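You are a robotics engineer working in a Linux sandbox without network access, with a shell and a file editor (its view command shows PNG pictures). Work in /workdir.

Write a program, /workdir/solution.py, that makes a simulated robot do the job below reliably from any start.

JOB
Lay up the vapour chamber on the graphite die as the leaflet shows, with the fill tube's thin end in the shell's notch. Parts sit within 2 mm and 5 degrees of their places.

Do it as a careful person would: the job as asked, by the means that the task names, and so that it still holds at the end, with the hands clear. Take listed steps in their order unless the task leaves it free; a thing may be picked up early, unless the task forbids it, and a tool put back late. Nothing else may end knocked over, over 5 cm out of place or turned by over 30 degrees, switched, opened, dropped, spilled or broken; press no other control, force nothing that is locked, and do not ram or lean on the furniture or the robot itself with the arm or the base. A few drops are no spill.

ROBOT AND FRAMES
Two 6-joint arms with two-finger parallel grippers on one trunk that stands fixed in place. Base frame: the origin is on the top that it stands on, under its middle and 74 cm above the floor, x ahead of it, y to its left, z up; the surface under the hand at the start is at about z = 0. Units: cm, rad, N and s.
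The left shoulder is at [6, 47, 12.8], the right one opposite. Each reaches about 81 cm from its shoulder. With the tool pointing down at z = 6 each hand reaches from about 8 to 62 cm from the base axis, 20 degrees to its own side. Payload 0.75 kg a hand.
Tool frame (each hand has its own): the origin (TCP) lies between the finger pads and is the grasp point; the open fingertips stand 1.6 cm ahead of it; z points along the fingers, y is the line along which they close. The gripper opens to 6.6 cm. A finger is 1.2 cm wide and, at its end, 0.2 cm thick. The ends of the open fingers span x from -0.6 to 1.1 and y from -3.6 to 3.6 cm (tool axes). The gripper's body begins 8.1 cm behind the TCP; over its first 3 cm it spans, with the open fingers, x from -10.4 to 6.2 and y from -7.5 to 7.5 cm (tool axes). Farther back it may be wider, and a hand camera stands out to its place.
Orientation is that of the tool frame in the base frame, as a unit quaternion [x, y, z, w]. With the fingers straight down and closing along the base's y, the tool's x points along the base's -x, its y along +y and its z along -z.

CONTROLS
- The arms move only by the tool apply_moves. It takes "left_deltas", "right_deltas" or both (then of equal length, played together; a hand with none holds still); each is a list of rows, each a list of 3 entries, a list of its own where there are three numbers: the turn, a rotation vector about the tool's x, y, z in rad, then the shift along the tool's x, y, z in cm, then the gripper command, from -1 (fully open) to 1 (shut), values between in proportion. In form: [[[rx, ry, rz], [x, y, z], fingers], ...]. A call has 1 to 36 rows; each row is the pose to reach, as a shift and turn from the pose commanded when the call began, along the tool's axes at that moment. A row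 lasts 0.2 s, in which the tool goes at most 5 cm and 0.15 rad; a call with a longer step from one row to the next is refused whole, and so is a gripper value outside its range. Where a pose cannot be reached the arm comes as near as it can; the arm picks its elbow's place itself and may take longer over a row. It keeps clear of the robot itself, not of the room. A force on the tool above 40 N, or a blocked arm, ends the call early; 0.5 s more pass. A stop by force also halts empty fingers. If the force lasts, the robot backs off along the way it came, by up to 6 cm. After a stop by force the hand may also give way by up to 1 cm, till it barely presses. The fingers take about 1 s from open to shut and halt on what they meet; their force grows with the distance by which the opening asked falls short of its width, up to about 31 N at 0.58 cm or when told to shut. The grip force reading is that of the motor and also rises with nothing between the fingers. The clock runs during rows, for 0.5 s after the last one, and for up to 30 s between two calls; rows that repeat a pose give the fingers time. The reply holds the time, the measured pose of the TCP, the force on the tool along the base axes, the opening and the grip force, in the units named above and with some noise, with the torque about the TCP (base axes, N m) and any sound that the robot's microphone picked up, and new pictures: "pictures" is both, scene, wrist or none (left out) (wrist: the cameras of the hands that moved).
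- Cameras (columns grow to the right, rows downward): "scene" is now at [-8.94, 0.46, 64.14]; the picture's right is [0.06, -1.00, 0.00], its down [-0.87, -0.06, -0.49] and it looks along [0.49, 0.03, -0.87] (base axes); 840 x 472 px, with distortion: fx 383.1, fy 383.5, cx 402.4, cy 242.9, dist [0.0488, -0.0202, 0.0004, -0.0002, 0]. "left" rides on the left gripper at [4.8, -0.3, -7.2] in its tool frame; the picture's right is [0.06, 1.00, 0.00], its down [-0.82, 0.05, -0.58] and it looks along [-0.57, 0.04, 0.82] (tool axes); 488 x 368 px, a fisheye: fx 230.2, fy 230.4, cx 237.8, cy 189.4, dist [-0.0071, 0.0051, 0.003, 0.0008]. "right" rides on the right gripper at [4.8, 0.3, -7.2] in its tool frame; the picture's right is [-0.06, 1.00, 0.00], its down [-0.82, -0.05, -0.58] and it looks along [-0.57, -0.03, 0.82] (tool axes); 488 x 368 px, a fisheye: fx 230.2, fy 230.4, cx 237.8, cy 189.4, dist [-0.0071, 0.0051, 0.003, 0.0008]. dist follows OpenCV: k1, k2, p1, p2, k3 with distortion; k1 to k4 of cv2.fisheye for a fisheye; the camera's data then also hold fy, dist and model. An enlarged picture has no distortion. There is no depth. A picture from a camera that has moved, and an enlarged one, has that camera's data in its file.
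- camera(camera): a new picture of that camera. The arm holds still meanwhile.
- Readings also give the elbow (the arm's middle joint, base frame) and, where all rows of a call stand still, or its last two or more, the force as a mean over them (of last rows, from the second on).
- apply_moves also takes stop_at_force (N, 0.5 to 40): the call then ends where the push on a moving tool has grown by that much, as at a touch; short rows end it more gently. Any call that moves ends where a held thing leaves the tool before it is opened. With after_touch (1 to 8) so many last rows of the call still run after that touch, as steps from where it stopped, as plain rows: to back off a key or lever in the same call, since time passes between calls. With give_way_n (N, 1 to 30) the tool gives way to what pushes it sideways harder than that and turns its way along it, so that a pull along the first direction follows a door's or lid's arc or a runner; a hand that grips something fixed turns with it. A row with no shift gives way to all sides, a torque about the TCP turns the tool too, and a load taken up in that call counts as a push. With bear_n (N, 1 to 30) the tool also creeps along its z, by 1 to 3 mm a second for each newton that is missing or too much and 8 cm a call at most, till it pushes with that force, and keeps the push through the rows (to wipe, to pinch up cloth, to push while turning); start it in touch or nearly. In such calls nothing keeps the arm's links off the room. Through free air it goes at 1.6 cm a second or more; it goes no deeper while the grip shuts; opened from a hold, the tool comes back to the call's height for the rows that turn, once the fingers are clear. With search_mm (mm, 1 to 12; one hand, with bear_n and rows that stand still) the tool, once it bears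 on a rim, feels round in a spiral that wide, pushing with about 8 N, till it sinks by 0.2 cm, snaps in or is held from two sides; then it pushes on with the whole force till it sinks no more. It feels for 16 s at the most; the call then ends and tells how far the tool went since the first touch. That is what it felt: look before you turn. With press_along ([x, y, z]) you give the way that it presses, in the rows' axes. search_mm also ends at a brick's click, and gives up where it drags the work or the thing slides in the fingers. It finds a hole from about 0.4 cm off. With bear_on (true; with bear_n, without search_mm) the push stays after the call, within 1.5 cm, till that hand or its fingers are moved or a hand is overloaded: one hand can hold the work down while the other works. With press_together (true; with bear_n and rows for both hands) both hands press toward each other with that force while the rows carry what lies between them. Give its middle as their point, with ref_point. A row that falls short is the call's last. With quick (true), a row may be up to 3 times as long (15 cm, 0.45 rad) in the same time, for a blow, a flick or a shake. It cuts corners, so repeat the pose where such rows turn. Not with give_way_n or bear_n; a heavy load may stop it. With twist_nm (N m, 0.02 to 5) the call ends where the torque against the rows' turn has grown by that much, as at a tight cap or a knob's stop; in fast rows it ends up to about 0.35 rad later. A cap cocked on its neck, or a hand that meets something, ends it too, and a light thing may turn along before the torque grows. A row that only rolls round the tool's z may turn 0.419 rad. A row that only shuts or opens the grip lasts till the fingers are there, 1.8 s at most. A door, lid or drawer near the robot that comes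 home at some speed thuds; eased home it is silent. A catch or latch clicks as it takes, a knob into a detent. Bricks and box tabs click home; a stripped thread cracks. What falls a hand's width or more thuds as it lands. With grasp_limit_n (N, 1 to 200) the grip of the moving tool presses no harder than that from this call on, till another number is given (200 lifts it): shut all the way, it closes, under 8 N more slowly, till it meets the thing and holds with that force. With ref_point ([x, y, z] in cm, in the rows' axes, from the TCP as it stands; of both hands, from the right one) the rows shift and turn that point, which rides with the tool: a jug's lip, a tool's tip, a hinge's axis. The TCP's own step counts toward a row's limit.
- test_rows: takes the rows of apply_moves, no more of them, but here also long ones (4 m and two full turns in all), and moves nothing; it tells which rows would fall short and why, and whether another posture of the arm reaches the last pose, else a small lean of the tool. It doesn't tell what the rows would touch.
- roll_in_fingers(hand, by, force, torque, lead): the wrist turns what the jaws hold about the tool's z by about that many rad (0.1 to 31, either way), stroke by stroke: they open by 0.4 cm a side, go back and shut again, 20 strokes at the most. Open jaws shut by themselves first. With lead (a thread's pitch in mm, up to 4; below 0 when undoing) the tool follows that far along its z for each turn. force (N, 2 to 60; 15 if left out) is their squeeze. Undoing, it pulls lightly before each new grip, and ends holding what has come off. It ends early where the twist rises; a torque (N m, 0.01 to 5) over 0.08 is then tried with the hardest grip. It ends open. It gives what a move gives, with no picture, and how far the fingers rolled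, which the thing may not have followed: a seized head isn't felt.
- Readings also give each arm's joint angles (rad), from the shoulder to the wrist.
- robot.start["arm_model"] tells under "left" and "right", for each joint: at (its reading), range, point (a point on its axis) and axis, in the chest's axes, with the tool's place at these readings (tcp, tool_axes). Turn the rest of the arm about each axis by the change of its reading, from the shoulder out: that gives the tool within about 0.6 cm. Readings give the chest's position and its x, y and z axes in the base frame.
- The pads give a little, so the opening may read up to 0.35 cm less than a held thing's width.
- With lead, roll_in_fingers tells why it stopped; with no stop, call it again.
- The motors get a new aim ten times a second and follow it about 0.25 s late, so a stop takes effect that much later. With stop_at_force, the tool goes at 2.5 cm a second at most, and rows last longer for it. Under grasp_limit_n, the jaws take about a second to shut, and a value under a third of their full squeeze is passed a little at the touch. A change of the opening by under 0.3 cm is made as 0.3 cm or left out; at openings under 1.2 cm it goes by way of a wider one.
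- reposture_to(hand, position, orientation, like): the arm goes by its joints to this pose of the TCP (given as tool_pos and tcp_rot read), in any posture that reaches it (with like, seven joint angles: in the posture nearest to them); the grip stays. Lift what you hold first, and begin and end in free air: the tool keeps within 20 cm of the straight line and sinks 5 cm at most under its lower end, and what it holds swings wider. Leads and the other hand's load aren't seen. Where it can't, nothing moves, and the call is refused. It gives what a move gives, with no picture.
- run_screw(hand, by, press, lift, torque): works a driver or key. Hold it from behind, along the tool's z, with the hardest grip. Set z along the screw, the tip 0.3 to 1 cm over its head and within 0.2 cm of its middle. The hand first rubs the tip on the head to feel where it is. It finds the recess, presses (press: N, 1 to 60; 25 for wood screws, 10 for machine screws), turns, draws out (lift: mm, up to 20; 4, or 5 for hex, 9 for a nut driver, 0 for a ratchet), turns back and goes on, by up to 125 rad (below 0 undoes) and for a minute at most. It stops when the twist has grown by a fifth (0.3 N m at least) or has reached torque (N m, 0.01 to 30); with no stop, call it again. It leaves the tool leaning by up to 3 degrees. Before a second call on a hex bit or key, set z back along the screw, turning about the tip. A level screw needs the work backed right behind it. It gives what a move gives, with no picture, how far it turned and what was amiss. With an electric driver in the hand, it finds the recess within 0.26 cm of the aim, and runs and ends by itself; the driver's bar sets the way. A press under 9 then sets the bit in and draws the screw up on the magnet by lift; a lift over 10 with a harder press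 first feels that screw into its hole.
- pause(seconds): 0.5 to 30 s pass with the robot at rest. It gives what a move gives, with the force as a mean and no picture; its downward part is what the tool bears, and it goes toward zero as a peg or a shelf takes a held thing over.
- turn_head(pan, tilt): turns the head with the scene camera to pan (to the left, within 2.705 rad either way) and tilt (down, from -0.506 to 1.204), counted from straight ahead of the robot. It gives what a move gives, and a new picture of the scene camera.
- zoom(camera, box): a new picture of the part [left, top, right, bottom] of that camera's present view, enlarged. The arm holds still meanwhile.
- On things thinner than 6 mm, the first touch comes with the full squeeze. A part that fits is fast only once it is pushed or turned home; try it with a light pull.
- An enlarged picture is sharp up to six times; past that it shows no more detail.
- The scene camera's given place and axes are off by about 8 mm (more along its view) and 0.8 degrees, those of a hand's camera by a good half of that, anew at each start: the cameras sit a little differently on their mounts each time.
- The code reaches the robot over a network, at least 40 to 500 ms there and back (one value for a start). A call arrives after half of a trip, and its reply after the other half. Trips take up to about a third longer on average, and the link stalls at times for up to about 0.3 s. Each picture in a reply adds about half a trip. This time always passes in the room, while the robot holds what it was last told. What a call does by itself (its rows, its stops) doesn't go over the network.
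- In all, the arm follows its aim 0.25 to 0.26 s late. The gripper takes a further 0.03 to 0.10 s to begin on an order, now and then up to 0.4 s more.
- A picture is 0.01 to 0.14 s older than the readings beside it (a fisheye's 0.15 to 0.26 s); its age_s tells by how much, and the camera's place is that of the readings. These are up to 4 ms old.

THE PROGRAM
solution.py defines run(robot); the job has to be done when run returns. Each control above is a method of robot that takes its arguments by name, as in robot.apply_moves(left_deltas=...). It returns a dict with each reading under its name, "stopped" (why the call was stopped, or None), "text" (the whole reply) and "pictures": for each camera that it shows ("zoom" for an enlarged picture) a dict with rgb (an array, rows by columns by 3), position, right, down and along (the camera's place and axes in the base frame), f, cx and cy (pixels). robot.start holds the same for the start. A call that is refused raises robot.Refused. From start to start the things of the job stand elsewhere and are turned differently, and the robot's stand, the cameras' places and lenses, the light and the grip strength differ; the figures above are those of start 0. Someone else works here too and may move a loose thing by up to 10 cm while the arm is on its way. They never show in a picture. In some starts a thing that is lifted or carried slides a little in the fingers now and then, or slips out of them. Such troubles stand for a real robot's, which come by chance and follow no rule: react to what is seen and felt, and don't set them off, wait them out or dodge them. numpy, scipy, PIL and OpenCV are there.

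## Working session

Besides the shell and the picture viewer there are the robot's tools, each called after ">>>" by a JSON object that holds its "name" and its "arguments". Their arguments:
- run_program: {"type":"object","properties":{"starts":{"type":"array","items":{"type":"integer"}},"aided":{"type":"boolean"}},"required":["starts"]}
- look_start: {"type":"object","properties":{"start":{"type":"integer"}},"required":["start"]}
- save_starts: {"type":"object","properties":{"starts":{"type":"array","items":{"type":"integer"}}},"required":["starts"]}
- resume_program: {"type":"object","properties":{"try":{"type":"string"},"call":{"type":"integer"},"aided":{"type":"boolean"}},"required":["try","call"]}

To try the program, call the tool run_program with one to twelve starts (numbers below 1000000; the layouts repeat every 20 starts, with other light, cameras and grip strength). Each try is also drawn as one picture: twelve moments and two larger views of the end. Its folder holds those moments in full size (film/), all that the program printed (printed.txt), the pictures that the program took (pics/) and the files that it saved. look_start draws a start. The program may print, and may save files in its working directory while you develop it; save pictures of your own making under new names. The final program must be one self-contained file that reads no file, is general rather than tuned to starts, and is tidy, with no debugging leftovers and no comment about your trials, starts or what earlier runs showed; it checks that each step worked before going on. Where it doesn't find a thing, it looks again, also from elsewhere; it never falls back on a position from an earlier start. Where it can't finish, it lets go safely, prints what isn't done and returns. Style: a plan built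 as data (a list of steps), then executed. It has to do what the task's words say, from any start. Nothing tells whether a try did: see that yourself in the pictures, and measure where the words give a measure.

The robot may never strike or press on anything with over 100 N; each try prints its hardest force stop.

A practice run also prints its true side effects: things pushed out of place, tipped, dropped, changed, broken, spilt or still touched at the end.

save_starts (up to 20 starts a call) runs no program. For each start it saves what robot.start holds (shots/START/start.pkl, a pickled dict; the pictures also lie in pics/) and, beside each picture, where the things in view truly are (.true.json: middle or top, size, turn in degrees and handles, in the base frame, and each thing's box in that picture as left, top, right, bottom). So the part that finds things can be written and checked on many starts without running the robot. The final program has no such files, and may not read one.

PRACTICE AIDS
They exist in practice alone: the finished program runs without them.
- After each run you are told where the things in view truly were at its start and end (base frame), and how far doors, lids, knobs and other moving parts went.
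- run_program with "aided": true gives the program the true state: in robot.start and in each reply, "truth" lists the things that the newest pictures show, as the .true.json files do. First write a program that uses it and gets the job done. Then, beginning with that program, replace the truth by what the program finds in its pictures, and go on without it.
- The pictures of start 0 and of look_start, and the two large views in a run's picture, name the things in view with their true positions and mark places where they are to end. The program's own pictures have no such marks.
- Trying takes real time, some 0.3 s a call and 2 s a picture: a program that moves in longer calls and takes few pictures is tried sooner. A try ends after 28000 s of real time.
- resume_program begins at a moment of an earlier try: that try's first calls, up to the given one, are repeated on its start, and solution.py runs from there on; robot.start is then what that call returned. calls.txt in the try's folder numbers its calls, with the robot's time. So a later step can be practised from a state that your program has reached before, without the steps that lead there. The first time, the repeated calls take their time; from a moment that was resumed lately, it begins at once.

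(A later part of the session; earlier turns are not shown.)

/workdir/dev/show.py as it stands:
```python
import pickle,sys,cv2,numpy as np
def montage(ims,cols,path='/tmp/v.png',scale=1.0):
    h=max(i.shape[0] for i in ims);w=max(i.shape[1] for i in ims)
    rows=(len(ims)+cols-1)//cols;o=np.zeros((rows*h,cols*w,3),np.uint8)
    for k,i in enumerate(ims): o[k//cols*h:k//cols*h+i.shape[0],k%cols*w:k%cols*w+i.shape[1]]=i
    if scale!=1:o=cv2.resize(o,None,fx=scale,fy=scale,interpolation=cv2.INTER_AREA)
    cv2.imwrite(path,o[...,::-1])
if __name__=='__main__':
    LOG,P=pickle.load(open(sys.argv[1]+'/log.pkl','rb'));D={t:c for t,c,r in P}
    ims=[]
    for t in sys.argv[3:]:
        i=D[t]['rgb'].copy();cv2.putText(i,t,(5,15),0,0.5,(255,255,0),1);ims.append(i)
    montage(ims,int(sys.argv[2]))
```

```bash
cd /workdir/dev; cat p9_job.py; cat dbg.py drop.py lg.sh lk.py rp.py
```

```text
# ---------------------------------------------------------------- the job

@dataclass
class Step:
    """Sets one part on its seat, given in the frame of the thing that takes it."""
    title: str
    part: str
    on: str
    seat: tuple
    entry: float            # above the seat: where the part meets its pins, posts or forks
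    floor: float = -9.0     # above the seat: how low the fingertips may go


PLAN = [
    Step("shell on the die's pins", "shell", "die", (0, 0, BED_TOP), PIN_TOP - BED_TOP),
    Step("wick over the posts", "wick", "shell", (0, 0, FLOOR), POST_TOP - FLOOR,
         floor=RIM - FLOOR + 0.25),
    *[Step(f"ring on post {number}", "ring", "shell", (x, 0, FLOOR + WICK_H),
           POST_TOP - FLOOR - WICK_H, floor=0.1) for number, x in enumerate(POSTS, 1)],
    Step("fill tube in the forks and the notch", "tube", "die", (NOTCH_X, TUBE_Y, TUBE_Z), 0.7),
    Step("closing sheet on the pins", "sheet", "die", (0, 0, BED_TOP + RIM),
         PIN_TOP - BED_TOP - RIM, floor=0.15),
    Step("pressure block on the pins", "block", "die", (0, 0, BED_TOP + RIM + SHEET_H),
         PIN_TOP - BED_TOP - RIM - SHEET_H),
    Step("ring weight on the block's peg", "weight", "block", (0, 0, BLOCK_H), PEG_TOP - BLOCK_H),
]
ATTEMPTS = 9
LOOKOUTS = list(product((12, 32), (-33, -11, 11, 33)))


class Job:
    """Carries out the steps of the plan, and begins a step anew when it goes wrong."""

    def __init__(self, robot):
        self.bench = Bench(robot)
        self.troubles = (Interrupted, robot.Refused)
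        self.grasp = self.taken_at = None
        self.lost_at = []

    def clear_hands(self, but=None):
        for hand in self.bench.hands:
            if hand is not but:
                hand.park()

    def survey(self):
        self.clear_hands()
        for hand in self.bench.hands:
            self.bench.calibrate(hand)
        self.bench.survey()

    def scan(self, name, x, y):
        """Looks for a thing from above this spot, with the camera of a hand."""
        bench = self.bench
        choices = [(hand, pose((x, y, TRAVEL_HEIGHT), tool_down(yaw)))
                   for hand in bench.hands for yaw in np.arange(4) * np.pi / 2]
        costs = [site_cost(bench, hand, None, tips, FULL_OPENING) + 20 * clutter(bench, tips)
                 for hand, tips in choices]
        if min(costs) > 3:
            return
        hand, tips = choices[int(np.argmin(costs))]
        self.clear_hands(but=hand)
        hand.rise(TRAVEL_HEIGHT)
        hand.fingers = -1.0
        hand.go(hand.reach(tips))
        with suppress(Interrupted):
            bench.look(hand, [(x, y, 0)])
        bench.find(name, bench.picture(hand.camera), [np.array([[x], [y]]) + [-11, 11]],
                   (0.0, RACK_TOP, BED_TOP + RIM) if name in PARTS else (0.0,))

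    def locate(self, name):
        """A thing of this name that is still to be used; a stray one comes first."""
        bench = self.bench
        searches = [self.survey] + [partial(self.scan, name, *spot)
                                    for spot in self.lost_at[-1:] + LOOKOUTS]
        for search_once in searches:
            if bench.missing(name):
                search_once()
        found = [thing for thing in bench.named(name) if name == "die" or not thing.fixed]
        if not found:
            raise Interrupted(f"the {name} is nowhere to be seen")
        return max(found, key=lambda thing: thing.stray)

    def lose(self, part):
        self.bench.things.remove(part)
        self.lost_at.append(part.position[:2])

    @staticmethod
    def steer(hand, goal, across, upright):
        """Strokes the fingertips to goal until they come to rest within this slack."""
        blocked = 0
        for count in range(16):
            hand.stroke(goal, gain=max(0.25, 0.7 / (1 + count / 2)))
            miss = gap(goal, hand.jaws.frame)
            excess = max(np.hypot(norm(miss[:2]), 4 * miss[5]) / across, abs(miss[2]) / upright,
                         norm(miss[3:5]) / 0.03)
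            if excess < 1 + max(0, count - 4) / 8:
                return
            blocked = blocked + 1 if miss[2] < -0.45 else 0
            if blocked > 3:
                break
        raise Interrupted(f"the {hand.side} hand does not come to rest where it should")

    def sight(self, hand, part):
        """Looks at a part that is about to be taken, and at which way round it lies."""
        view = self.bench.look(hand, part.extent(), part)
        if part.kind.period > np.pi and self.bench.lies_reversed(view, part):
            part.frame = part.frame @ flat(0, 0, 0, np.pi)
            raise Interrupted(f"the {part.name} lies the other way round")

    def approach(self, part, height):
        """Brings the open fingers to this height over the part, and looks at it."""
        hand, goal = self.grasp.hand, part.frame @ self.grasp.tips
        hand.fingers = float(1 - 2 * openings(part)[0] / FULL_OPENING)
        hand.go(hand.reach(lifted(goal, height - goal[2, 3])))
        self.bench.calibrate(hand)
        self.sight(hand, part)

    def pick(self, part):
        grasp, hand, kind = self.grasp, self.grasp.hand, part.kind
        self.approach(part, min(part.extent()[:, 2].max() + 3, TRAVEL_HEIGHT))
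        self.steer(hand, lifted(part.frame @ grasp.tips, kind.top - kind.grip[2] + 0.7), 0.25, 0.25)
        self.sight(hand, part)
        self.steer(hand, part.frame @ grasp.tips, 0.15, 0.15 if part.stray else 0.1)
        self.taken_at = hand.jaws.frame
        hand.grip(0, grasp_limit_n=kind.squeeze)
        if not hand.has(kind):
            raise Interrupted(f"the fingers missed the {part.name}")
        hand.held, hand.hold = part, inverse(hand.jaws.frame) @ part.frame
        hand.arm.load = kind.mass

    def watch(self, seat):
        """Looks at the held part; returns the step from its seat to where it is."""
        hand = self.grasp.hand
        corners = hand.held.shape.corners()
        self.bench.look(hand, np.vstack([apply(hand.held.frame, corners), apply(seat, corners)]))
        return gap(hand.held.frame, seat)

    def over(self, seat, height):
        """Where the fingertips are when they hold the part this high over its seat."""
        return lifted(seat, height) @ inverse(self.grasp.hand.hold)

    def carry(self, step, seat):
        hand = self.grasp.hand
        top = max(thing.extent()[:, 2].max() for thing in self.bench.things if thing is not hand.held)
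        goal = self.over(seat, top + 2.5 - seat[2, 3])
        hand.rise(goal[2, 3])
        hand.go(hand.reach(goal))
        self.watch(seat)
        hand.go(hand.reach(self.over(seat, step.entry + 1.8), hand.joints))
        self.steer(hand, self.over(seat, step.entry + 1.1), 0.2, 0.25)
        self.watch(seat)

    def lower(self, step, seat):
        """Lines the held part up and lowers it, looking after each move; tells if it is down."""
        hand, kind = self.grasp.hand, self.grasp.hand.held.kind
        lever, push = max(kind.size) / 2 if kind.period else 0, 0.0
        release = release_height(step, kind, inverse(hand.hold))
        hover = max(step.entry + 0.25, release)
        if hand.held.position[2] < seat[2, 3] + step.entry:
            hand.rise(self.over(seat, hover + 0.5)[2, 3])
        self.steer(hand, self.over(seat, hover), 0.07, 0.12)
        miss = self.watch(seat)
        for _ in range(12):
            threaded, left = miss[2] < step.entry - 0.15, miss[2] - release
            aside = np.hypot(norm(miss[:2]), lever * miss[5])
            if aside > 0.25 if threaded else max(aside, 2 * norm(miss[3:5])) > 0.12:
                return False
            if left < 0.2 or (threaded and left < 0.2 + push):
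                return True
            if push > 0.7:
                return False
            wanted, before = min(left + 0.05, 1.3 if threaded else 0.9), miss[2]
            hand.shift(-wanted - push, pace=0.6)
            miss = self.watch(seat)
            push = push + 0.25 if before - miss[2] < 0.4 * wanted else 0.0
        return False

    @staticmethod
    def let_go(hand):
        width, hand.held, hand.arm.load = hand.opening, None, 0.0
        hand.grip(min(FULL_OPENING, width + 1.1))
        hand.rise(max(hand.jaws.position[2] + 2.5, PIN_TOP + 1))

    def is_seated(self, part, seat):
        """Looks whether the part lies on its seat; if so, it counts as fixed from now on."""
        bench, hand, before = self.bench, self.grasp.hand, part.frame
        if hand.opening < 5:
            hand.grip(FULL_OPENING)
        part.frame = seat
        view, fits = bench.look(hand, part.extent()), []
        for doubt in (spread(0.08, 0.002, 0.0005, 0.015), spread(0.1, 0.25, 0.04, 0.02)):
            part.frame = seat
            fit([view], part, bench.solids(), doubt)
            fits.append((evidence(view, part, bench.solids()), gap(part.frame, seat)))
        (level, miss), (free, slant) = fits
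        lift = slant[2] + norm(slant[3:5]) * max(part.kind.size) / 2
        part.fixed = bool(level > 0.05 and norm(miss[:2]) < 0.19
                          and (lift < 0.25 or free < level + 0.08))
        part.frame = nudge(seat, miss) if part.fixed else before
        return part.fixed

    def attempt(self, step, failures):
        bench = self.bench
        self.locate("die")
        seat = bench.named(step.on)[0].frame @ pose(step.seat)
        if not (self.grasp and self.grasp.hand.held):
            part = self.locate(step.part)
            bench.touched = True
            for _ in range(2 if part.stray else 1):
                self.grasp = choose_grasp(bench, step, part, seat, failures)
                part.frame = part.frame @ self.grasp.at_pick
                self.clear_hands(but=self.grasp.hand)
                self.grasp.hand.rise(TRAVEL_HEIGHT)
                self.approach(part, TRAVEL_HEIGHT)
            if norm(part.position - seat[:3, 3]) < 0.5 and self.is_seated(part, seat):
                return
            self.pick(part)
        part, seat = self.grasp.hand.held, seat @ self.grasp.at_seat
        self.carry(step, seat)
        if not any(self.lower(step, seat) for _ in range(6)):
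            raise Interrupted(f"the {part.name} does not go down onto its seat")
        part.stray = True
        self.let_go(self.grasp.hand)
        if not self.is_seated(part, seat):
            self.lose(part)
            raise Interrupted(f"the {part.name} is not on its seat")

    def put_back(self, hand):
        """Sets the held part down where it was taken."""
        part = hand.held
        try:
            hand.rise(TRAVEL_HEIGHT)
            for height in (TRAVEL_HEIGHT - self.taken_at[2, 3], 1.5):
                hand.go(hand.reach(lifted(self.taken_at, height)))
            self.steer(hand, lifted(self.taken_at, 0.15), 0.15, 0.3)
        finally:
            self.lose(part)
            self.let_go(hand)

    def recover(self, keep_hold):
        """Frees the hands after a trouble and, unless one still has its part, surveys anew."""
        for hand in (hand for hand in self.bench.hands if not hand.parked):
            hand.arm.doubt = Arm.UNTRIED
            hand.play([hand.aim] * 4)
            if hand.held and not hand.has(hand.held.kind):
                self.lose(hand.held)
                hand.held, hand.arm.load = None, 0.0
            if not hand.held and hand.fingers == 1:
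                self.let_go(hand)
            hand.rise(TRAVEL_HEIGHT)
            hand.repose(hand.joints)
            if hand.held and not keep_hold:
                self.put_back(hand)
        if not any(hand.held for hand in self.bench.hands):
            self.survey()

    def do(self, step):
        """Tells whether the step got done."""
        for failures in range(ATTEMPTS):
            try:
                self.attempt(step, failures)
                return True
            except self.troubles as trouble:
                print(f"{step.title}: {trouble}")
            for _ in range(3):
                with suppress(*self.troubles):
                    self.recover(keep_hold=failures % 3 < 2)
                    break
        return False


def run(robot):
    job = Job(robot)
    left = list(PLAN)
    while left and job.do(left[0]):
        left.pop(0)
    with suppress(*job.troubles):
        job.clear_hands()
    print("Not done: " + "; ".join(step.title for step in left) if left else "The lay-up is done.")


import pickle,time,traceback
np.set_printoptions(precision=2,suppress=True,linewidth=190)
REC=[];CLOCK=[0];NCALL=[0];LOOKS=[];SURVEYS=[]
class Tap:
    def __init__(s,r): s._r=r;s.start=r.start;s.Refused=r.Refused;REC.append(('start',{},r.start))
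    def __getattr__(s,n):
        f=getattr(s._r,n)
        def g(**k):
            try: o=f(**k)
            except s.Refused as e: say('REFUSED',n,e);raise
            REC.append((n,k,o));NCALL[0]+=1
            if 'clock' in o: CLOCK[0]=o['clock']
            if o.get('stopped'): say('STOPPED',o['stopped'])
            ex=[l for l in o.get('text','').split('\n') if l.strip() and not l.startswith(('left_','right_','clock','chest','head','stopped')) and 'joints allow' not in l and n not in('zoom','camera')]
            if ex: say('TEXT',n,ex)
            return o
        return g
def say(*a): print('[%d %.0f]'%(NCALL[0],CLOCK[0]),*a,flush=True)
def md(g): return '%s mm %s deg'%((g[:3]*10).round(1),np.degrees(g[3:]).round(1))
def wrapm(cls,name,static=False):
    def deco(w):
        f=getattr(cls,name);g=lambda *a,**k:w(f,*a,**k);setattr(cls,name,staticmethod(g) if static else g)
    return deco
def snap(b): return [(t.name,t.frame.copy(),t.fixed) for t in b.things]
@wrapm(Bench,'calibrate')
def _(f,b,h):
    t=h.to_tips;c=h.calibrated;f(b,h)
    if not c: say('calib',h.side,h.calibrated,'cam from tips',inverse(h.to_tips)[:3,3],md(gap(h.to_tips,t)))
@wrapm(Bench,'survey')
def _(f,b,*a,**k):
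    n0=NCALL[0];before=snap(b);r=f(b,*a,**k);SURVEYS.append(dict(call=n0,end=NCALL[0],before=before,things=snap(b),eye=b.eye.frame))
    for t in b.things: say('  thing',t.name,t.position,round(np.degrees(yaw_of(t.frame)),1),'tilt %.0f'%np.degrees(tilt_of(t.frame)),'STRAY'*bool(t.stray),'fixed'*bool(t.fixed))
    return r
@wrapm(Bench,'settle')
def _(f,b,v,t):
    s=f(b,v,t);say('   fit',t.name,t.position,'yaw %.0f tilt %.0f'%(np.degrees(yaw_of(t.frame)),np.degrees(tilt_of(t.frame))),round(s,3));return s
@wrapm(Bench,'look')
def _(f,b,h,*a,**k):
    e=h.tips(h.joints);hold=h.hold;t0=time.time();n0=NCALL[0];before=snap(b);V=None
    try:
        V=f(b,h,*a,**k);return V
    finally:
        txt=''
        if V:
            for t in b.things:
                tr=traces_of([V],[t],b.solids()) if norm(t.position-h.jaws.position)<22 else []
                for x in tr: x.match(2)
                if tr and len(tr[0].points)>25: txt+=' %s:%.2f'%(t.name[:4],agreement(tr))
        LOOKS.append(dict(call=n0,end=NCALL[0],side=h.side,before=before,things=snap(b),camera=h.camera.frame,expected=e@inverse(h.to_tips),jaws=h.jaws.frame,opening=h.opening,held=b.things.index(h.held) if h.held in b.things else None,joints=h.joints))
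        say('look',h.side[0],h.jaws.position,'innov',md(gap(h.jaws.frame,e)),txt,('hold '+str(h.hold[:3,3])+' d '+md(gap(h.hold,hold))+(' MISS '+md(gap(h.held.frame,SEAT[0])) if SEAT else '')) if h.held else '','%.1fs'%(time.time()-t0))
SEAT=[]
@wrapm(Hand,'stroke')
def _(f,h,frame,*a,**k):
    f(h,frame,*a,**k);say('   stroke',md(gap(h.jaws.frame,frame)))
@wrapm(Hand,'shift')
def _(f,h,d,*a,**k):
    j=h.jaws.frame;f(h,d,*a,**k);say('   shift %.2f'%d,md(gap(h.jaws.frame,j)),'F',REC[-1][2][h.side+'_wrist_force'])
@wrapm(Hand,'grip')
def _(f,h,o,**k):
    j=h.jaws.frame;f(h,o,**k);say('   grip %.1f'%o,'->',h.opening,REC[-1][2][h.side+'_gripper_force'],md(gap(h.jaws.frame,j)))
@wrapm(Job,'approach')
def _(f,j,p,h):
    g=j.grasp
    if h==TRAVEL_HEIGHT: say('PICK',p.name,g.hand.side,'cost %.2f'%g.cost,'tips',g.tips[:3,3],g.tips[:3,2],'at',p.position,'tilt %.0f'%np.degrees(tilt_of(p.frame)),'STRAY'*bool(p.stray))
    return f(j,p,h)
@wrapm(Job,'lower')
def _(f,j,s,seat):
    r=f(j,s,seat);say('  lower',r);return r
@wrapm(Job,'carry')
def _(f,j,s,seat):
    SEAT[:]=[seat];say('PLACE',s.title,seat[:3,3]);return f(j,s,seat)
@wrapm(Job,'scan')
def _(f,j,*a):
    say('SCAN',*a);return f(j,*a)
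@wrapm(Job,'recover')
def _(f,j,**k):
    say('RECOVER',k)
    try: return f(j,**k)
    except Exception as e: say('recover failed',repr(e));raise
@wrapm(Job,'let_go',True)
def _(f,h):
    say('LET GO',h.held and h.held.position);return f(h)
_ev=evidence;EV=[]
def evidence(v,b,o):
    e=_ev(v,b,o);EV.append((e,b.frame));return e
@wrapm(Bench,'lies_reversed')
def _(f,b,v,p):
    m=[]
    for yaw in (0,np.pi):
        for t in matched(v,[Thing(p.name,p.frame@flat(0,0,0,yaw))],[x for x in b.solids() if x is not p]):
            m.append((t.support()-SEEN)[np.abs(np.abs(t.points[:,0])-p.kind.mark_x)<0.45].sum())
    say('      way round own, twin',np.array(m));return f(b,v,p)
@wrapm(Job,'is_seated')
def _(f,j,p,seat):
    r=f(j,p,seat);say('VERIFY',p.name,r,*['| %.2f %s'%(e[0],md(gap(e[1],seat))) for e in EV[-2:]]);return r
_run=run
def run(robot):
    t0=time.time()
    try: _run(Tap(robot))
    except Exception: print(traceback.format_exc())
    finally:
        say('real %.0f s'%(time.time()-t0));pickle.dump((REC,LOOKS,SURVEYS),open('rec.pkl','wb'))


# forced drops (practice only)
import zlib
DROP=dict(done=set(),armed=None)
_go=Hand.go
def go(h,*stops,**k):
    if DROP['armed'] is not None and h.held and norm(h.arm.tool(stops[-1])[:2,3]-h.arm.tool(h.joints)[:2,3])>3:
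        share=DROP['armed'];DROP['armed']=None
        path=h.line(h.joints,stops[-1]);_go(h,path[min(len(path)-1,int(share*len(path)))])
        say('FORCED DROP',h.held.name,'share %.2f'%share,h.held.position)
        h.fingers=float(max(-1,1-2*(h.opening+0.9)/FULL_OPENING));h.play([h.aim]*3);h.fingers=1.0;h.play([h.aim]*6)
        raise Interrupted('forced drop')
    return _go(h,*stops,**k)
Hand.go=go
@wrapm(Job,'carry')
def _(f,j,s,seat):
    if s.title not in DROP['done']:
        DROP['done'].add(s.title);r=np.random.default_rng(zlib.crc32((s.title+str(j.bench.stated[0,3])).encode()))
        if s.part in DROPS: DROP['armed']=r.uniform(0,1)
    return f(j,s,seat)
DROPS=('shell','wick','ring','tube','sheet','block','weight')
#!/bin/bash
# lg.sh run [pattern]: filtered log
grep -v "joints allow a turn" /workdir/runs/$1*/printed.txt | cut -c1-${W:-250}
from dv import *
def load(path):
    return pickle.load(open(path+'/rec.pkl','rb'))[:2]
def rebuild(REC,L,key='things'):
    cam=Body(L['side'],None,L['camera']);things=[Thing(n,f) for n,f,x in L[key]]
    for t,(n,f,x) in zip(things,L[key]): t.fixed=x
    jaws=Body('jaws',jaws_shape(L['opening']),L['jaws'])
    views=[View(list(REC[i][2]['pictures'].values())[0],cam) for i in range(L['call']+1,L['end']+1) if REC[i][2].get('pictures')]
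    return cam,things,jaws,views
if __name__=='__main__':
    import glob
    REC,LOOKS=load(glob.glob('../runs/'+sys.argv[1]+'*')[0]);ims=[];raw='raw' in sys.argv;only='z' in sys.argv
    for a in sys.argv[2:]:
        if not a.isdigit(): continue
        L=[l for l in LOOKS if l['end']==int(a)][0];cam,things,jaws,views=rebuild(REC,L)
        for v in views[only:]:
            tr=traces_of([v],things+[jaws],things+[jaws])
            for t in tr: t.match(2)
            ims.append(overlay(v,[] if raw else tr,a))
    montage(ims,min(4,len(ims)))
"""replay: python rp.py run hookfile"""
import sys,glob,pickle,os
d=os.path.abspath(glob.glob('/workdir/runs/'+sys.argv[1]+'*')[0]);RR=pickle.load(open(d+'/rec.pkl','rb'))[0]
class Fake:
    start=RR[0][2];i=0
    class Refused(Exception): pass
    def __getattr__(s,n):
        def g(**k):
            s.i+=1;assert RR[s.i][0]==n,(s.i,n,RR[s.i][0]);return RR[s.i][2]
        return g
exec(open(d+'/solution.py').read())
if len(sys.argv)>2: exec(open(sys.argv[2]).read())
os.chdir('/tmp');_run(Tap(Fake()))
```

```bash
cd /workdir/dev; W=220 ./lg.sh 014_start9 | sed -n 1,120p
```

```text
[5 8] calib left True cam from tips [ 4.13 -0.23 -9.34] [-0.9 -6.6  2.6] mm [ 0.4 -0.4 -0.1] deg
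[6 8] calib right True cam from tips [ 4.19  0.32 -7.81] [ 0.8  3.7 -9.5] mm [0.2 0.1 0.1] deg
[7 8]    fit die [35.41  9.4   0.  ] yaw 89 tilt 0 0.144
[7 8]    fit die [40.41  9.39  0.  ] yaw -91 tilt 0 0.319
[7 8]    fit ribbed board [29.27 32.07 -0.  ] yaw 117 tilt 0 0.288
[7 8]    fit pegged board [20.91 -4.08 -0.  ] yaw 96 tilt 0 0.278
[7 8]    fit pegged board [20.91 -4.08 -0.  ] yaw -84 tilt 0 0.237
[11 8]    fit shell [35.64 35.05  1.8 ] yaw 117 tilt 0 -0.081
[11 8]    fit shell [35.62 35.04  1.8 ] yaw -63 tilt 0 -0.096
[12 8]    fit shell [20.79 27.67  1.81] yaw 117 tilt 0 0.226
[12 8]    fit shell [20.79 27.68  1.81] yaw -63 tilt 0 0.244
[12 8]    fit sheet [36.04 35.32  1.8 ] yaw 117 tilt 0 0.277
[13 8]    fit wick [28.44 31.49  1.8 ] yaw 117 tilt 0 0.37
[14 8]    fit block [ 34.56 -16.31   0.  ] yaw 128 tilt 0 0.368
[15 8]    fit block [55.22  5.48 -0.  ] yaw 1 tilt 0 -0.074
[16 8]    fit weight [ 25.33 -27.75   0.  ] yaw 0 tilt 0 0.165
[16 8]    fit ring [22.47  0.54  1.8 ] yaw 0 tilt 0 0.431
[16 8]    fit ring [23.42 -8.51  1.8 ] yaw 0 tilt 0 0.4
[16 8]    fit ring [22.94 -3.99  1.8 ] yaw 0 tilt 0 0.424
[16 8]    fit ring [23.42 -8.51  1.8 ] yaw 0 tilt 0 0.4
[16 8]    fit ring [22.94 -3.99  1.8 ] yaw 0 tilt 0 0.424
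[16 8]    fit ring [23.42 -8.51  1.8 ] yaw 0 tilt 0 0.4
[16 8]    fit tube [18.94 -6.72  2.2 ] yaw 97 tilt 0 0.274
[16 8]    fit tube [18.91 -6.75  2.2 ] yaw -84 tilt 0 0.493
[16 8]   thing die [39.71  9.13  0.01] -90.6 tilt 0  fixed
[16 8]   thing ribbed board [28.33 31.47  0.  ] 116.7 tilt 0  
[16 8]   thing pegged board [20.29 -4.21 -0.01] 96.0 tilt 0  
[16 8]   thing shell [20.79 27.68  1.81] -63.1 tilt 0  
[16 8]   thing sheet [36.04 35.32  1.8 ] 116.9 tilt 0  
[16 8]   thing wick [28.44 31.49  1.8 ] 116.8 tilt 0  
[16 8]   thing block [ 34.56 -16.31   0.  ] 128.1 tilt 0  
[16 8]   thing weight [ 25.33 -27.75   0.  ] 0.0 tilt 0  
[16 8]   thing ring [22.47  0.54  1.8 ] 0.0 tilt 0  
[16 8]   thing ring [22.94 -3.99  1.8 ] 0.0 tilt 0  
[16 8]   thing ring [23.42 -8.51  1.8 ] 0.0 tilt 0  
[16 8]   thing tube [18.91 -6.75  2.2 ] -84.1 tilt 0  
[16 8] PICK shell left cost 0.05 tips [0.   0.   0.05] [ 0.  0. -1.] at [20.79 27.68  1.81] tilt 0 
[19 25] look l [20.82 26.55 12.36] innov [ -2.2 -11.1   4.4] mm [-1.2 -1.7  0.7] deg  ribb:0.53 shel:0.69 wick:0.24  2.1s
[19 25]       way round own, twin [75.79 65.25]
[22 27] look l [21.01 27.7   5.75] innov [ 0.5 -0.2  0.8] mm [-0.  -0.3 -0. ] deg  ribb:0.23 shel:0.64 wick:0.69  2.0s
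[22 27]       way round own, twin [67.74 51.74]
[23 30]    stroke [-0.  -0.1 -1.5] mm [-0.  0.  0.] deg
[25 30] look l [20.92 27.48  3.22] innov [-0.   1.   0.5] mm [0.1 0.4 0.2] deg  ribb:0.20 shel:0.67 wick:0.70  2.0s
[25 30]       way round own, twin [63.87 46.74]
[26 33]    stroke [-0.1 -0.1  0.5] mm [ 0.1  0.1 -0.3] deg
[28 35]    grip 0.0 -> 5.16 23.2 [-0.7  0.5  0.1] mm [0.1 0.2 0. ] deg
[28 35] PLACE shell on the die's pins [39.7   9.13  3.41]
[29 37]    shift 7.54 [ 0.   1.3 76.5] mm [0.2 0.1 0.2] deg F [0.3, 0.2, -8.0]
[32 40] look l [39.55  9.05  9.76] innov [ 0.2 -2.6  1.7] mm [-1.  -0.3 -0.2] deg  die:0.51 shel:0.69 hold [-0.08 -0.    0.12] d [-0.  -0.6  0.1] mm [-0.   0.1  0. ] deg MISS [-1.5 -1.5 62.3] mm [-0.8 -0.1 -0.3] deg 2.3s
[34 43]    stroke [0.1 2.  0.2] mm [ 0.1 -0.   0.1] deg
[35 45]    stroke [-0.3  0.9 -0.6] mm [0.2 0.2 0. ] deg
[37 45] look l [39.65  9.39  7.99] innov [-0.3  0.9 -0.2] mm [-0.1  0.1 -0.1] deg  die:0.50 shel:0.69 hold [-0.08 -0.    0.12] d [-0.  0. -0.] mm [ 0.1  0.  -0. ] deg MISS [-0.6  1.8 44.6] mm [ 0.1  0.4 -0.1] deg 2.1s
[38 48]    stroke [-0.9 -2.7  3.8] mm [-0.4 -0.2 -0.2] deg
[39 49]    stroke [-0.1 -0.7  3.5] mm [-0.4  0.1  0.3] deg
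[40 51]    stroke [-1.1 -1.7  3.2] mm [-0.1 -0.3 -0.1] deg
[41 53]    stroke [-0.3 -1.3  3.1] mm [-0.4 -0.2 -0.1] deg
[42 55]    stroke [-0.2 -1.3  3. ] mm [-0.3 -0.1 -0.1] deg
[43 57]    stroke [-2.1 -1.6  2.8] mm [-0.2 -0.1  0.1] deg
[44 59]    stroke [-1.7 -1.8  2.6] mm [-0.2 -0.5 -0.1] deg
[45 61]    stroke [-2.6 -1.6  2.4] mm [-0.4  0.2 -0.1] deg
[46 62]    stroke [-0.9 -1.8  2.2] mm [ 0.  -0.  -0.2] deg
[47 64]    stroke [-0.5  0.1  1.7] mm [-0.1 -0.2  0.1] deg
[49 64] look l [39.63  9.23  7.35] innov [-0.3  0.2 -0.4] mm [0.  0.  0.1] deg  die:0.42 shel:0.70 hold [-0.06  0.   -0.05] d [ 0.1  0.  -1.7] mm [-0.5 -0.4 -0.1] deg MISS [-0.7  0.4 39.9] mm [-0.5 -0.7  0.3] deg 2.3s
[50 66]    shift -0.90 [ 0.1 -0.1 -0.2] mm [-0.7 -0.6  0. ] deg F [2.6, -2.9, 19.6]
[52 66] look l [39.65  9.24  7.32] innov [ 0.1  0.2 -0.1] mm [0.1 0.  0. ] deg  die:0.43 shel:0.68 hold [-0.05  0.   -0.1 ] d [ 0.1  0.  -0.4] mm [-0.2  0.6  0. ] deg MISS [-0.5  0.6 40. ] mm [-0.5 -1.4  0.3] deg 2.3s
[53 68]    shift -1.15 [  0.9   1.7 -16.6] mm [0.6 0.1 0.2] deg F [2.9, -2.1, 3.8]
[55 68] look l [39.62  9.33  5.75] innov [-1.2 -0.9  0.9] mm [-0.1  0.1 -0.1] deg  die:0.08 shel:0.30 hold [ 0.12  0.11 -0.03] d [1.7 1.1 0.7] mm [-0.8 -0.6  0.2] deg MISS [ 0.3  3.1 23.6] mm [-0.6 -2.   0.2] deg 2.5s
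[55 68]   lower False
[56 70]    shift 1.83 [-1.3  3.   5.2] mm [1.  1.  0.2] deg F [-3.0, 2.1, -7.8]
[57 71]    shift 1.31 [-1.7  2.1  5.5] mm [0.8 0.7 0. ] deg F [-6.3, 6.2, -5.3]
[58 73]    stroke [  2.6   3.8 -10. ] mm [0.7 0.5 0. ] deg
[59 75]    stroke [ 1.3  2.1 -7.6] mm [0.6 0.4 0. ] deg
[60 77]    stroke [ 0.6 -0.4 -1.4] mm [ 0.2 -0.1  0. ] deg
[61 79]    stroke [-0.3  2.5 -3. ] mm [ 0.3  0.2 -0. ] deg
[62 81]    stroke [-0.2  1.5 -1.5] mm [-0.1  0.2 -0. ] deg
[63 82]    stroke [-0.4 -0.2  1.4] mm [-0.2  0.   0.3] deg
[64 84]    stroke [ 0.7  2.1 -2. ] mm [0.1 0.1 0. ] deg
[65 86]    stroke [-0.7  0.3 -2. ] mm [0.1 0.1 0. ] deg
[66 88]    stroke [-1.2 -0.5 -2. ] mm [-0.   0.2  0.1] deg
[67 90]    stroke [-0.4 -1.2  1.2] mm [-0.1 -0.2  0. ] deg
[68 92]    stroke [ 1.6 -0.3  1.8] mm [-0.1 -0.   0.1] deg
[69 94]    stroke [-1.2  0.3 -2. ] mm [0.1 0.  0. ] deg
[71 94] look l [39.6   9.12  6.76] innov [ 1.4  0.8 -1.2] mm [ 0.3 -0.3 -0.1] deg  die:0.24 shel:0.30 hold [ 0.1   0.17 -0.05] d [-0.2  0.5 -0.3] mm [0.2 0.9 0. ] deg MISS [ 0.7  0.9 34. ] mm [ 1.2 -0.1 -0.2] deg 2.0s
[72 96]    shift -0.90 [ 0.4 -0.3 -7.5] mm [-0.3 -0.3  0. ] deg F [2.0, -1.4, 1.5]
[74 96] look l [39.61  9.13  5.95] innov [-0.3  0.4 -0.6] mm [0.2 0.  0. ] deg  die:0.22 shel:0.31 hold [ 0.12  0.18 -0.09] d [ 0.2  0.1 -0.4] mm [-0.5 -0.5 -0.2] deg MISS [ 0.8  1.2 26.2] mm [ 0.6 -0.9  0.1] deg 1.9s
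[75 100] STOPPED stopped in row 3 (left hand): the held thing left the tool; the commanded pose is now the measured one
shell on the die's pins: stopped in row 3 (left hand): the held thing left the tool; the commanded pose is now the measured one
[75 100] RECOVER {'keep_hold': True}
[76 101] LET GO None
[78 103]    grip 1.7 -> 1.71 0.7 [ 0.3 -2.2  2. ] mm [-0.3  0.  -0.2] deg
[79 105]    shift 3.28 [ 1.6 -2.4 43.1] mm [-1.  -0.7 -0. ] deg F [0.3, -1.0, -9.1]
[80 106]    shift 3.12 [ 1.7 -1.6 42. ] mm [-1.  -0.8 -0.1] deg F [-0.6, 1.9, -7.1]
[91 111]    fit shell [33.73 30.93  1.33] yaw 18 tilt 4 -0.194
[91 111]    fit shell [33.93 31.23  0.94] yaw -164 tilt 4 -0.124
[92 111]    fit shell [55.96  5.34  0.1 ] yaw 1 tilt 8 -0.051
[92 111]    fit shell [55.92  5.33  0.12] yaw -179 tilt 7 -0.035
[93 111]    fit shell [63.44 51.16  0.35] yaw 0 tilt 5 -0.155
[93 111]    fit shell [61.65 50.39  2.25] yaw 176 tilt 29 -0.155
[93 111]   thing die [39.71  9.13  0.01] -90.6 tilt 0  fixed
[93 111]   thing ribbed board [28.32 31.47  0.01] 116.7 tilt 0  
[93 111]   thing pegged board [20.32 -4.2  -0.02] 96.0 tilt 0  
[93 111]   thing sheet [36.05 35.31  1.8 ] 116.9 tilt 0  
[93 111]   thing wick [28.43 31.51  1.8 ] 116.9 tilt 0  
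[93 111]   thing block [ 34.55 -16.31   0.01] 128.1 tilt 0  
[93 111]   thing weight [ 25.34 -27.75   0.  ] 0.0 tilt 0  
[93 111]   thing ring [22.47  0.54  1.8 ] 0.0 tilt 0  
[93 111]   thing ring [22.95 -3.98  1.8 ] 0.0 tilt 0  
[93 111]   thing ring [23.43 -8.51  1.8 ] 0.0 tilt 0  
[93 111]   thing tube [18.92 -6.74  2.2 ] -84.1 tilt 0  
[101 111]    fit shell [31.15 29.36  4.67] yaw 19 tilt 40 -0.202
[101 111]    fit shell [31.06 29.28  4.3 ] yaw -160 tilt 36 -0.208
[102 111]    fit shell [54.14  5.13  1.86] yaw 1 tilt 7 -0.037
[102 111]    fit shell [55.9   5.34  0.15] yaw -179 tilt 7 -0.049
[103 111]    fit shell [62.76 50.68  1.01] yaw 0 tilt 5 -0.155
[103 111]    fit shell [61.62 50.37  2.28] yaw 176 tilt 29 -0.155
[103 111]   thing die [39.71  9.13  0.01] -90.6 tilt 0  fixed
[103 111]   thing ribbed board [28.32 31.47  0.01] 116.7 tilt 0  
[103 111]   thing pegged board [20.32 -4.2  -0.03] 96.0 tilt 0  
[103 111]   thing sheet [36.05 35.31  1.81] 116.9 tilt 0  
[103 111]   thing wick [28.44 31.49  1.8 ] 116.8 tilt 0  
```

```bash
cd /workdir/dev; for s in 1 2 3; do echo == $s; W=230 ./lg.sh 014_start$s | grep -E "PICK|PLACE|lower|VERIFY|RECOVER|STOPPED|REFUSED|: the|real|MISS" | grep -v "^$" | awk 'BEGIN{n=0} {print}' | grep -vE "MISS" ; done
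```

```text
== 1
[17 9] PICK shell left cost 0.04 tips [0.   0.   0.05] [ 0.  0. -1.] at [17.65 24.35  1.81] tilt 0 
[29 47] PLACE shell on the die's pins [34.54  5.35  3.41]
[31 53] STOPPED stopped in row 9 (left hand): the held thing left the tool; the commanded pose is now the measured one
shell on the die's pins: stopped in row 9 (left hand): the held thing left the tool; the commanded pose is now the measured one
[31 53] RECOVER {'keep_hold': True}
[46 65] PICK shell left cost 1.09 tips [0.  0.  0.1] [-0.2   0.   -0.98] at [29.67  9.21  3.89] tilt 8 STRAY
[49 85] PICK shell left cost 1.21 tips [0.  0.  0.1] [-0.2   0.   -0.98] at [29.91  9.23  3.47] tilt 9 STRAY
[61 112] PLACE shell on the die's pins [34.54  5.35  3.41]
[93 155]   lower True
[98 161] VERIFY shell True | 0.47 [ 0.1 -0.3 -0. ] mm [ 0.  0. -0.] deg | 0.48 [ 0.1 -0.2 -0.4] mm [-0.1  0.1 -0. ] deg
[99 165] PICK wick left cost 0.05 tips [ 0.    0.   -0.12] [ 0.  0. -1.] at [25.23 28.28  1.8 ] tilt 0 
[111 183] PLACE wick over the posts [34.54  5.32  3.61]
[126 203]   lower False
[130 209]   lower False
[137 218]   lower True
[142 225] VERIFY wick True | 0.21 [ 0.3 -1.  -0. ] mm [-0.   0.  -0.9] deg | 0.27 [ 0.4 -1.  -0.9] mm [-0.3  0.2 -0.6] deg
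[146 239] PICK ring right cost 2.43 tips [ 0.    0.   -0.02] [-0.39  0.   -0.92] at [ 22.8  -12.82   1.8 ] tilt 0 
[158 258] PLACE ring on post 1 [34.5   8.12  3.81]
[174 282]   lower True
[181 293] VERIFY ring True | 0.31 [-0.3  0.5  0. ] mm [ 0. -0.  0.] deg | 0.36 [-0.5  0.3  0.4] mm [-0.2 -0.1 -0. ] deg
[185 307] PICK ring left cost 1.22 tips [ 0.    0.   -0.07] [-0.2   0.   -0.98] at [20.86 -8.7   1.8 ] tilt 0 
[199 332] PLACE ring on post 2 [34.54  5.32  3.81]
[217 354]   lower True
[224 364] VERIFY ring True | 0.25 [0.6 0.2 0. ] mm [ 0. -0.  0.] deg | 0.33 [0.4 0.6 0.9] mm [-0. -0.  0.] deg
[225 369] PICK ring left cost 0.02 tips [ 0.    0.   -0.12] [ 0.  0. -1.] at [18.92 -4.58  1.8 ] tilt 0 
[238 389] PLACE ring on post 3 [34.59  2.52  3.82]
[252 408]   lower True
[259 418] VERIFY ring True | 0.25 [ 0.4 -0.1  0. ] mm [ 0. -0.  0.] deg | 0.30 [0.3 0.1 0.7] mm [ 0.2 -0.3  0. ] deg
[262 428] PICK tube right cost 0.20 tips [ 0.   -0.35 -0.45] [ 0.  0. -1.] at [ 17.96 -12.62   2.2 ] tilt 0 
[275 449] PLACE fill tube in the forks and the notch [29.57  2.67  3.93]
[292 470]   lower True
[300 483] VERIFY tube True | 0.39 [ 0.2 -0.  -0. ] mm [-0.  0.  0.] deg | 0.44 [ 0.5 -0.1 -1. ] mm [-0. -1.  0.] deg
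[303 492] PICK sheet left cost 0.07 tips [ 0.    0.   -0.14] [ 0.  0. -1.] at [32.78 32.21  1.8 ] tilt 0 
[315 510] PLACE closing sheet on the pins [34.54  5.35  4.21]
[335 535]   lower True
[340 542] VERIFY sheet True | 0.92 [ 0.4 -0.2  0. ] mm [ 0. -0.  0.] deg | 0.94 [ 0.4 -0.3  0.3] mm [0.1 0.  0. ] deg
[343 552] PICK block right cost 1.82 tips [0.   0.   0.65] [ 0.2   0.   -0.98] at [ 35.09 -16.94   0.  ] tilt 0 
[355 572] PLACE pressure block on the pins [34.54  5.35  4.46]
[383 620]   lower True
[388 627] VERIFY block True | 0.59 [ 0.1 -0.  -0. ] mm [-0.  -0.  -0.1] deg | 0.62 [ 0.1  0.1 -0.3] mm [-0.3  0.1 -0.2] deg
[389 634] PICK weight right cost 1.69 tips [0.   0.   1.25] [ 0.2   0.   -0.98] at [ 22.28 -32.35   0.  ] tilt 0 
[401 653] PLACE ring weight on the block's peg [34.54  5.35  6.06]
[425 700]   lower False
[440 724]   lower True
[445 731] VERIFY weight True | 0.52 [ 0.2 -0.1 -0. ] mm [ 0. -0.  0.] deg | 0.54 [ 0.1 -0.2 -0.1] mm [-0.2  0.  -0. ] deg
[448 741] real 982 s
== 2
[17 8] PICK shell left cost 0.03 tips [0.   0.   0.05] [ 0.  0. -1.] at [ 7.9  25.57  1.81] tilt 0 
[29 35] PLACE shell on the die's pins [29.26  0.79  3.4 ]
[59 66]   lower False
[75 76]   lower False
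[95 91]   lower True
[100 95] VERIFY shell True | 0.37 [ 0.3 -0.4 -0. ] mm [-0.  0. -0.] deg | 0.41 [ 0.4 -0.4 -0.6] mm [ 0.1 -0.  -0. ] deg
[101 98] PICK wick left cost 0.05 tips [ 0.    0.   -0.12] [ 0.  0. -1.] at [16.39 26.37  1.8 ] tilt 0 
[113 111] PLACE wick over the posts [29.3   0.75  3.6 ]
[129 127]   lower True
[134 131] VERIFY wick True | 0.10 [ 0.1  1.5 -0. ] mm [-0.   0.  -0.1] deg | 0.31 [ 0.2  0.6 -1. ] mm [-0.6  0.1  0.3] deg
[137 140] PICK ring right cost 0.27 tips [ 0.    0.   -0.12] [ 0.  0. -1.] at [ 18.1  -17.94   1.8 ] tilt 0 
[149 153] PLACE ring on post 1 [29.27  3.55  3.8 ]
[167 173]   lower False
[185 193]   lower True
[192 202] VERIFY ring True | 0.20 [-0.  -0.6  0. ] mm [-0.  0.  0.] deg | 0.24 [-0.2 -0.8  0.6] mm [-0.1  0.5 -0. ] deg
[193 205] PICK ring right cost 0.01 tips [ 0.    0.   -0.12] [ 0.  0. -1.] at [ 16.86 -22.33   1.8 ] tilt 0 
[205 218] PLACE ring on post 2 [29.3   0.75  3.8 ]
[225 241]   lower False
[235 256]   lower False
[246 270]   lower True
[253 277] VERIFY ring True | 0.26 [ 0.  -0.6  0. ] mm [ 0. -0. -0.] deg | 0.28 [-0.1 -0.8  0.4] mm [-0.2 -0.3 -0. ] deg
[254 281] PICK ring right cost 0.01 tips [ 0.    0.   -0.12] [ 0.  0. -1.] at [ 15.62 -26.72   1.8 ] tilt 0 
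[266 294] PLACE ring on post 3 [29.32 -2.05  3.8 ]
[280 307]   lower True
[287 314] VERIFY ring True | 0.25 [-0.4 -0.5  0. ] mm [ 0.  0. -0.] deg | 0.27 [-0.5 -0.6  0.3] mm [0.3 0.  0. ] deg
[289 318] PICK tube right cost 0.14 tips [ 0.   -0.35 -0.45] [ 0.  0. -1.] at [ 12.1  -23.38   2.2 ] tilt 0 
[302 333] PLACE fill tube in the forks and the notch [24.28 -1.86  3.92]
[317 348]   lower True
[324 355] VERIFY tube True | 0.38 [0.1 0.4 0. ] mm [ 0.  -0.   0.1] deg | 0.39 [0.1 0.4 0. ] mm [-0.  -0.3  0.1] deg
[327 362] PICK sheet left cost 0.06 tips [ 0.    0.   -0.14] [ 0.  0. -1.] at [24.85 27.16  1.8 ] tilt 0 
[340 377] PLACE closing sheet on the pins [29.26  0.79  4.2 ]
[362 406]   lower False
[370 413]   lower False
[392 439]   lower True
[397 443] VERIFY sheet True | 0.79 [ 0.2 -0.4  0. ] mm [ 0. -0.  0.] deg | 0.79 [ 0.1 -0.4  0. ] mm [ 0.1 -0.3  0. ] deg
[400 451] PICK block right cost 0.08 tips [0.  0.  0.6] [ 0.  0. -1.] at [ 29.92 -34.03   0.  ] tilt 0 
[413 466] PLACE pressure block on the pins [29.26  0.79  4.45]
[443 492]   lower True
[448 497] VERIFY block True | 0.47 [0.  0.5 0. ] mm [-0. -0.  0.] deg | 0.52 [ 0.   0.4 -0.9] mm [1.  0.1 0.1] deg
[449 501] PICK weight right cost 0.38 tips [0.  0.  1.2] [ 0.  0. -1.] at [ 38.2  -11.64   0.  ] tilt 0 
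[462 514] PLACE ring weight on the block's peg [29.27  0.84  6.05]
[494 553]   lower True
[499 558] VERIFY weight True | 0.48 [ 0.2  0.7 -0. ] mm [ 0. -0. -0.] deg | 0.48 [ 0.2  0.8 -0. ] mm [ 0.  -0.1  0. ] deg
[502 565] real 872 s
== 3
[17 8] PICK shell left cost 0.04 tips [0.   0.   0.05] [ 0.  0. -1.] at [20.62 30.78  1.8 ] tilt 0 
[29 34] PLACE shell on the die's pins [29.95  9.77  3.41]
[56 59]   lower True
[61 64] VERIFY shell True | 0.41 [ 0.3 -0.6 -0. ] mm [-0. -0.  0.] deg | 0.45 [ 0.3 -0.5 -0.5] mm [-0.1  0.2  0. ] deg
[62 66] PICK wick left cost 0.07 tips [ 0.    0.   -0.12] [ 0.  0. -1.] at [28.08 34.9   1.8 ] tilt 0 
[74 79] PLACE wick over the posts [29.98  9.72  3.61]
[91 100]   lower True
[96 104] VERIFY wick True | 0.27 [ 0.  -0.3 -0. ] mm [ 0.   0.  -0.2] deg | 0.27 [ 0.1 -0.3 -0.7] mm [-0.6  0.4 -0.3] deg
[97 109] PICK ring left cost 1.23 tips [ 0.    0.   -0.07] [-0.2   0.   -0.98] at [ 12.88 -10.74   1.8 ] tilt 0 
[109 122] PLACE ring on post 1 [29.97 12.52  3.81]
[124 136]   lower True
[131 143] VERIFY ring True | 0.33 [-0.1 -0.5  0. ] mm [0. 0. 0.] deg | 0.39 [-0.3 -0.3  0.7] mm [-0. -0.  0.] deg
[132 146] PICK ring left cost 0.04 tips [ 0.    0.   -0.12] [ 0.  0. -1.] at [12.75 -6.21  1.8 ] tilt 0 
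[146 162] PLACE ring on post 2 [29.98  9.72  3.81]
[149 168] STOPPED stopped in row 9 (left hand): the held thing left the tool; the commanded pose is now the measured one
ring on post 2: stopped in row 9 (left hand): the held thing left the tool; the commanded pose is now the measured one
[149 168] RECOVER {'keep_hold': True}
[165 178] PICK ring left cost 0.24 tips [ 0.    0.   -0.12] [ 0.  0. -1.] at [21.24 -5.05  0.91] tilt 1 STRAY
[168 200] PICK ring left cost 0.23 tips [ 0.    0.   -0.12] [ 0.  0. -1.] at [21.68 -4.81  0.26] tilt 1 STRAY
[181 223] PLACE ring on post 2 [29.98  9.72  3.81]
[199 246]   lower True
[206 252] VERIFY ring True | 0.20 [ 0.7 -0.1  0. ] mm [0. 0. 0.] deg | 0.27 [ 0.3 -0.1  1.3] mm [0.4 0.4 0. ] deg
[209 262] PICK ring right cost 1.22 tips [ 0.    0.   -0.07] [-0.2   0.   -0.98] at [ 12.99 -15.27   1.8 ] tilt 0 
[221 275] PLACE ring on post 3 [29.99  6.92  3.81]
[235 288]   lower True
[242 295] VERIFY ring True | 0.29 [-0.1  0.5  0. ] mm [ 0. -0.  0.] deg | 0.34 [-0.3  0.1  0.8] mm [-0.4  0.1  0. ] deg
[245 304] PICK tube left cost 0.89 tips [ 0.   -0.35 -0.45] [ 0.  0. -1.] at [  8.65 -13.16   2.2 ] tilt 14 
[259 322] PLACE fill tube in the forks and the notch [24.95  7.15  3.92]
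[274 336]   lower True
[281 343] VERIFY tube True | 0.37 [-0.5 -0.4  0. ] mm [ 0.  -0.   0.2] deg | 0.41 [-0.3 -0.4 -0.5] mm [-0.  -1.3  0.1] deg
[282 346] PICK sheet left cost 0.08 tips [ 0.    0.   -0.14] [ 0.  0. -1.] at [35.53 38.98  1.8 ] tilt 0 
[294 359] PLACE closing sheet on the pins [29.95  9.77  4.21]
[295 361] STOPPED stopped in row 7 (left hand): the held thing left the tool; the commanded pose is now the measured one
closing sheet on the pins: stopped in row 7 (left hand): the held thing left the tool; the commanded pose is now the measured one
[295 361] RECOVER {'keep_hold': True}
[309 370] PICK sheet left cost 0.38 tips [ 0.    0.   -0.14] [ 0.  0. -1.] at [36.01 39.06  1.93] tilt 0 STRAY
[312 385] PICK sheet left cost 0.39 tips [ 0.    0.   -0.14] [ 0.  0. -1.] at [36.07 39.21  2.12] tilt 0 STRAY
[324 403] PLACE closing sheet on the pins [29.95  9.77  4.21]
[346 428]   lower True
[351 432] VERIFY sheet True | 0.71 [-0.1 -0.3 -0. ] mm [ 0. -0. -0.] deg | 0.74 [-0.1 -0.4 -0.3] mm [0.2 0.  0. ] deg
[354 440] PICK block right cost 2.43 tips [0.  0.  0.7] [-0.39  0.   -0.92] at [ 32.86 -20.47   0.  ] tilt 0 
[366 452] PLACE pressure block on the pins [29.95  9.77  4.46]
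[391 482]   lower True
[396 486] VERIFY block True | 0.59 [-0.  -0.5  0. ] mm [ 0.   0.  -0.1] deg | 0.65 [ 0.2 -0.3 -0.4] mm [ 0.3 -0.4 -0.1] deg
[399 496] PICK weight left cost 0.26 tips [0.  0.  1.2] [ 0.  0. -1.] at [37.95  1.82  0.01] tilt 0 
[412 514] PLACE ring weight on the block's peg [29.94  9.72  6.06]
[433 539]   lower True
[438 543] VERIFY weight True | 0.47 [ 0.5 -0.6  0. ] mm [0. 0. 0.] deg | 0.54 [ 0.4 -0.6  0.2] mm [-0.1 -0.2  0.1] deg
[441 550] real 772 s
```

```bash
cd /workdir/dev; export OMP_NUM_THREADS=1 OPENBLAS_NUM_THREADS=1; python lk.py 014_start9 32 37; cat dv.py
```

```text
import pickle,sys,time,os
D=os.path.dirname(os.path.abspath(__file__))
for f in sorted(x for x in os.listdir(D) if x[0]=='p' and x[1].isdigit()): exec(open(D+'/'+f).read())
np.set_printoptions(precision=3,suppress=True,linewidth=170)
from show import montage
def overlay(view,traces,label='',k=1):
    im=cv2.resize(view.rgb,None,fx=k,fy=k,interpolation=cv2.INTER_CUBIC).copy()
    for t in traces:
        if t.view is not view: continue
        px=(t.project()[0]+.5)*k-.5
        for i,p in enumerate(px):
            ok=t.misses is not None and abs(t.misses[i])<1.2 and t.weights[i]>0
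            cv2.circle(im,tuple(int(x) for x in (p*4).round()),3,(0,255,0) if ok else (255,0,0),-1,cv2.LINE_AA,2)
    cv2.putText(im,label,(5,15),0,0.5,(255,255,0),1)
    return im
```

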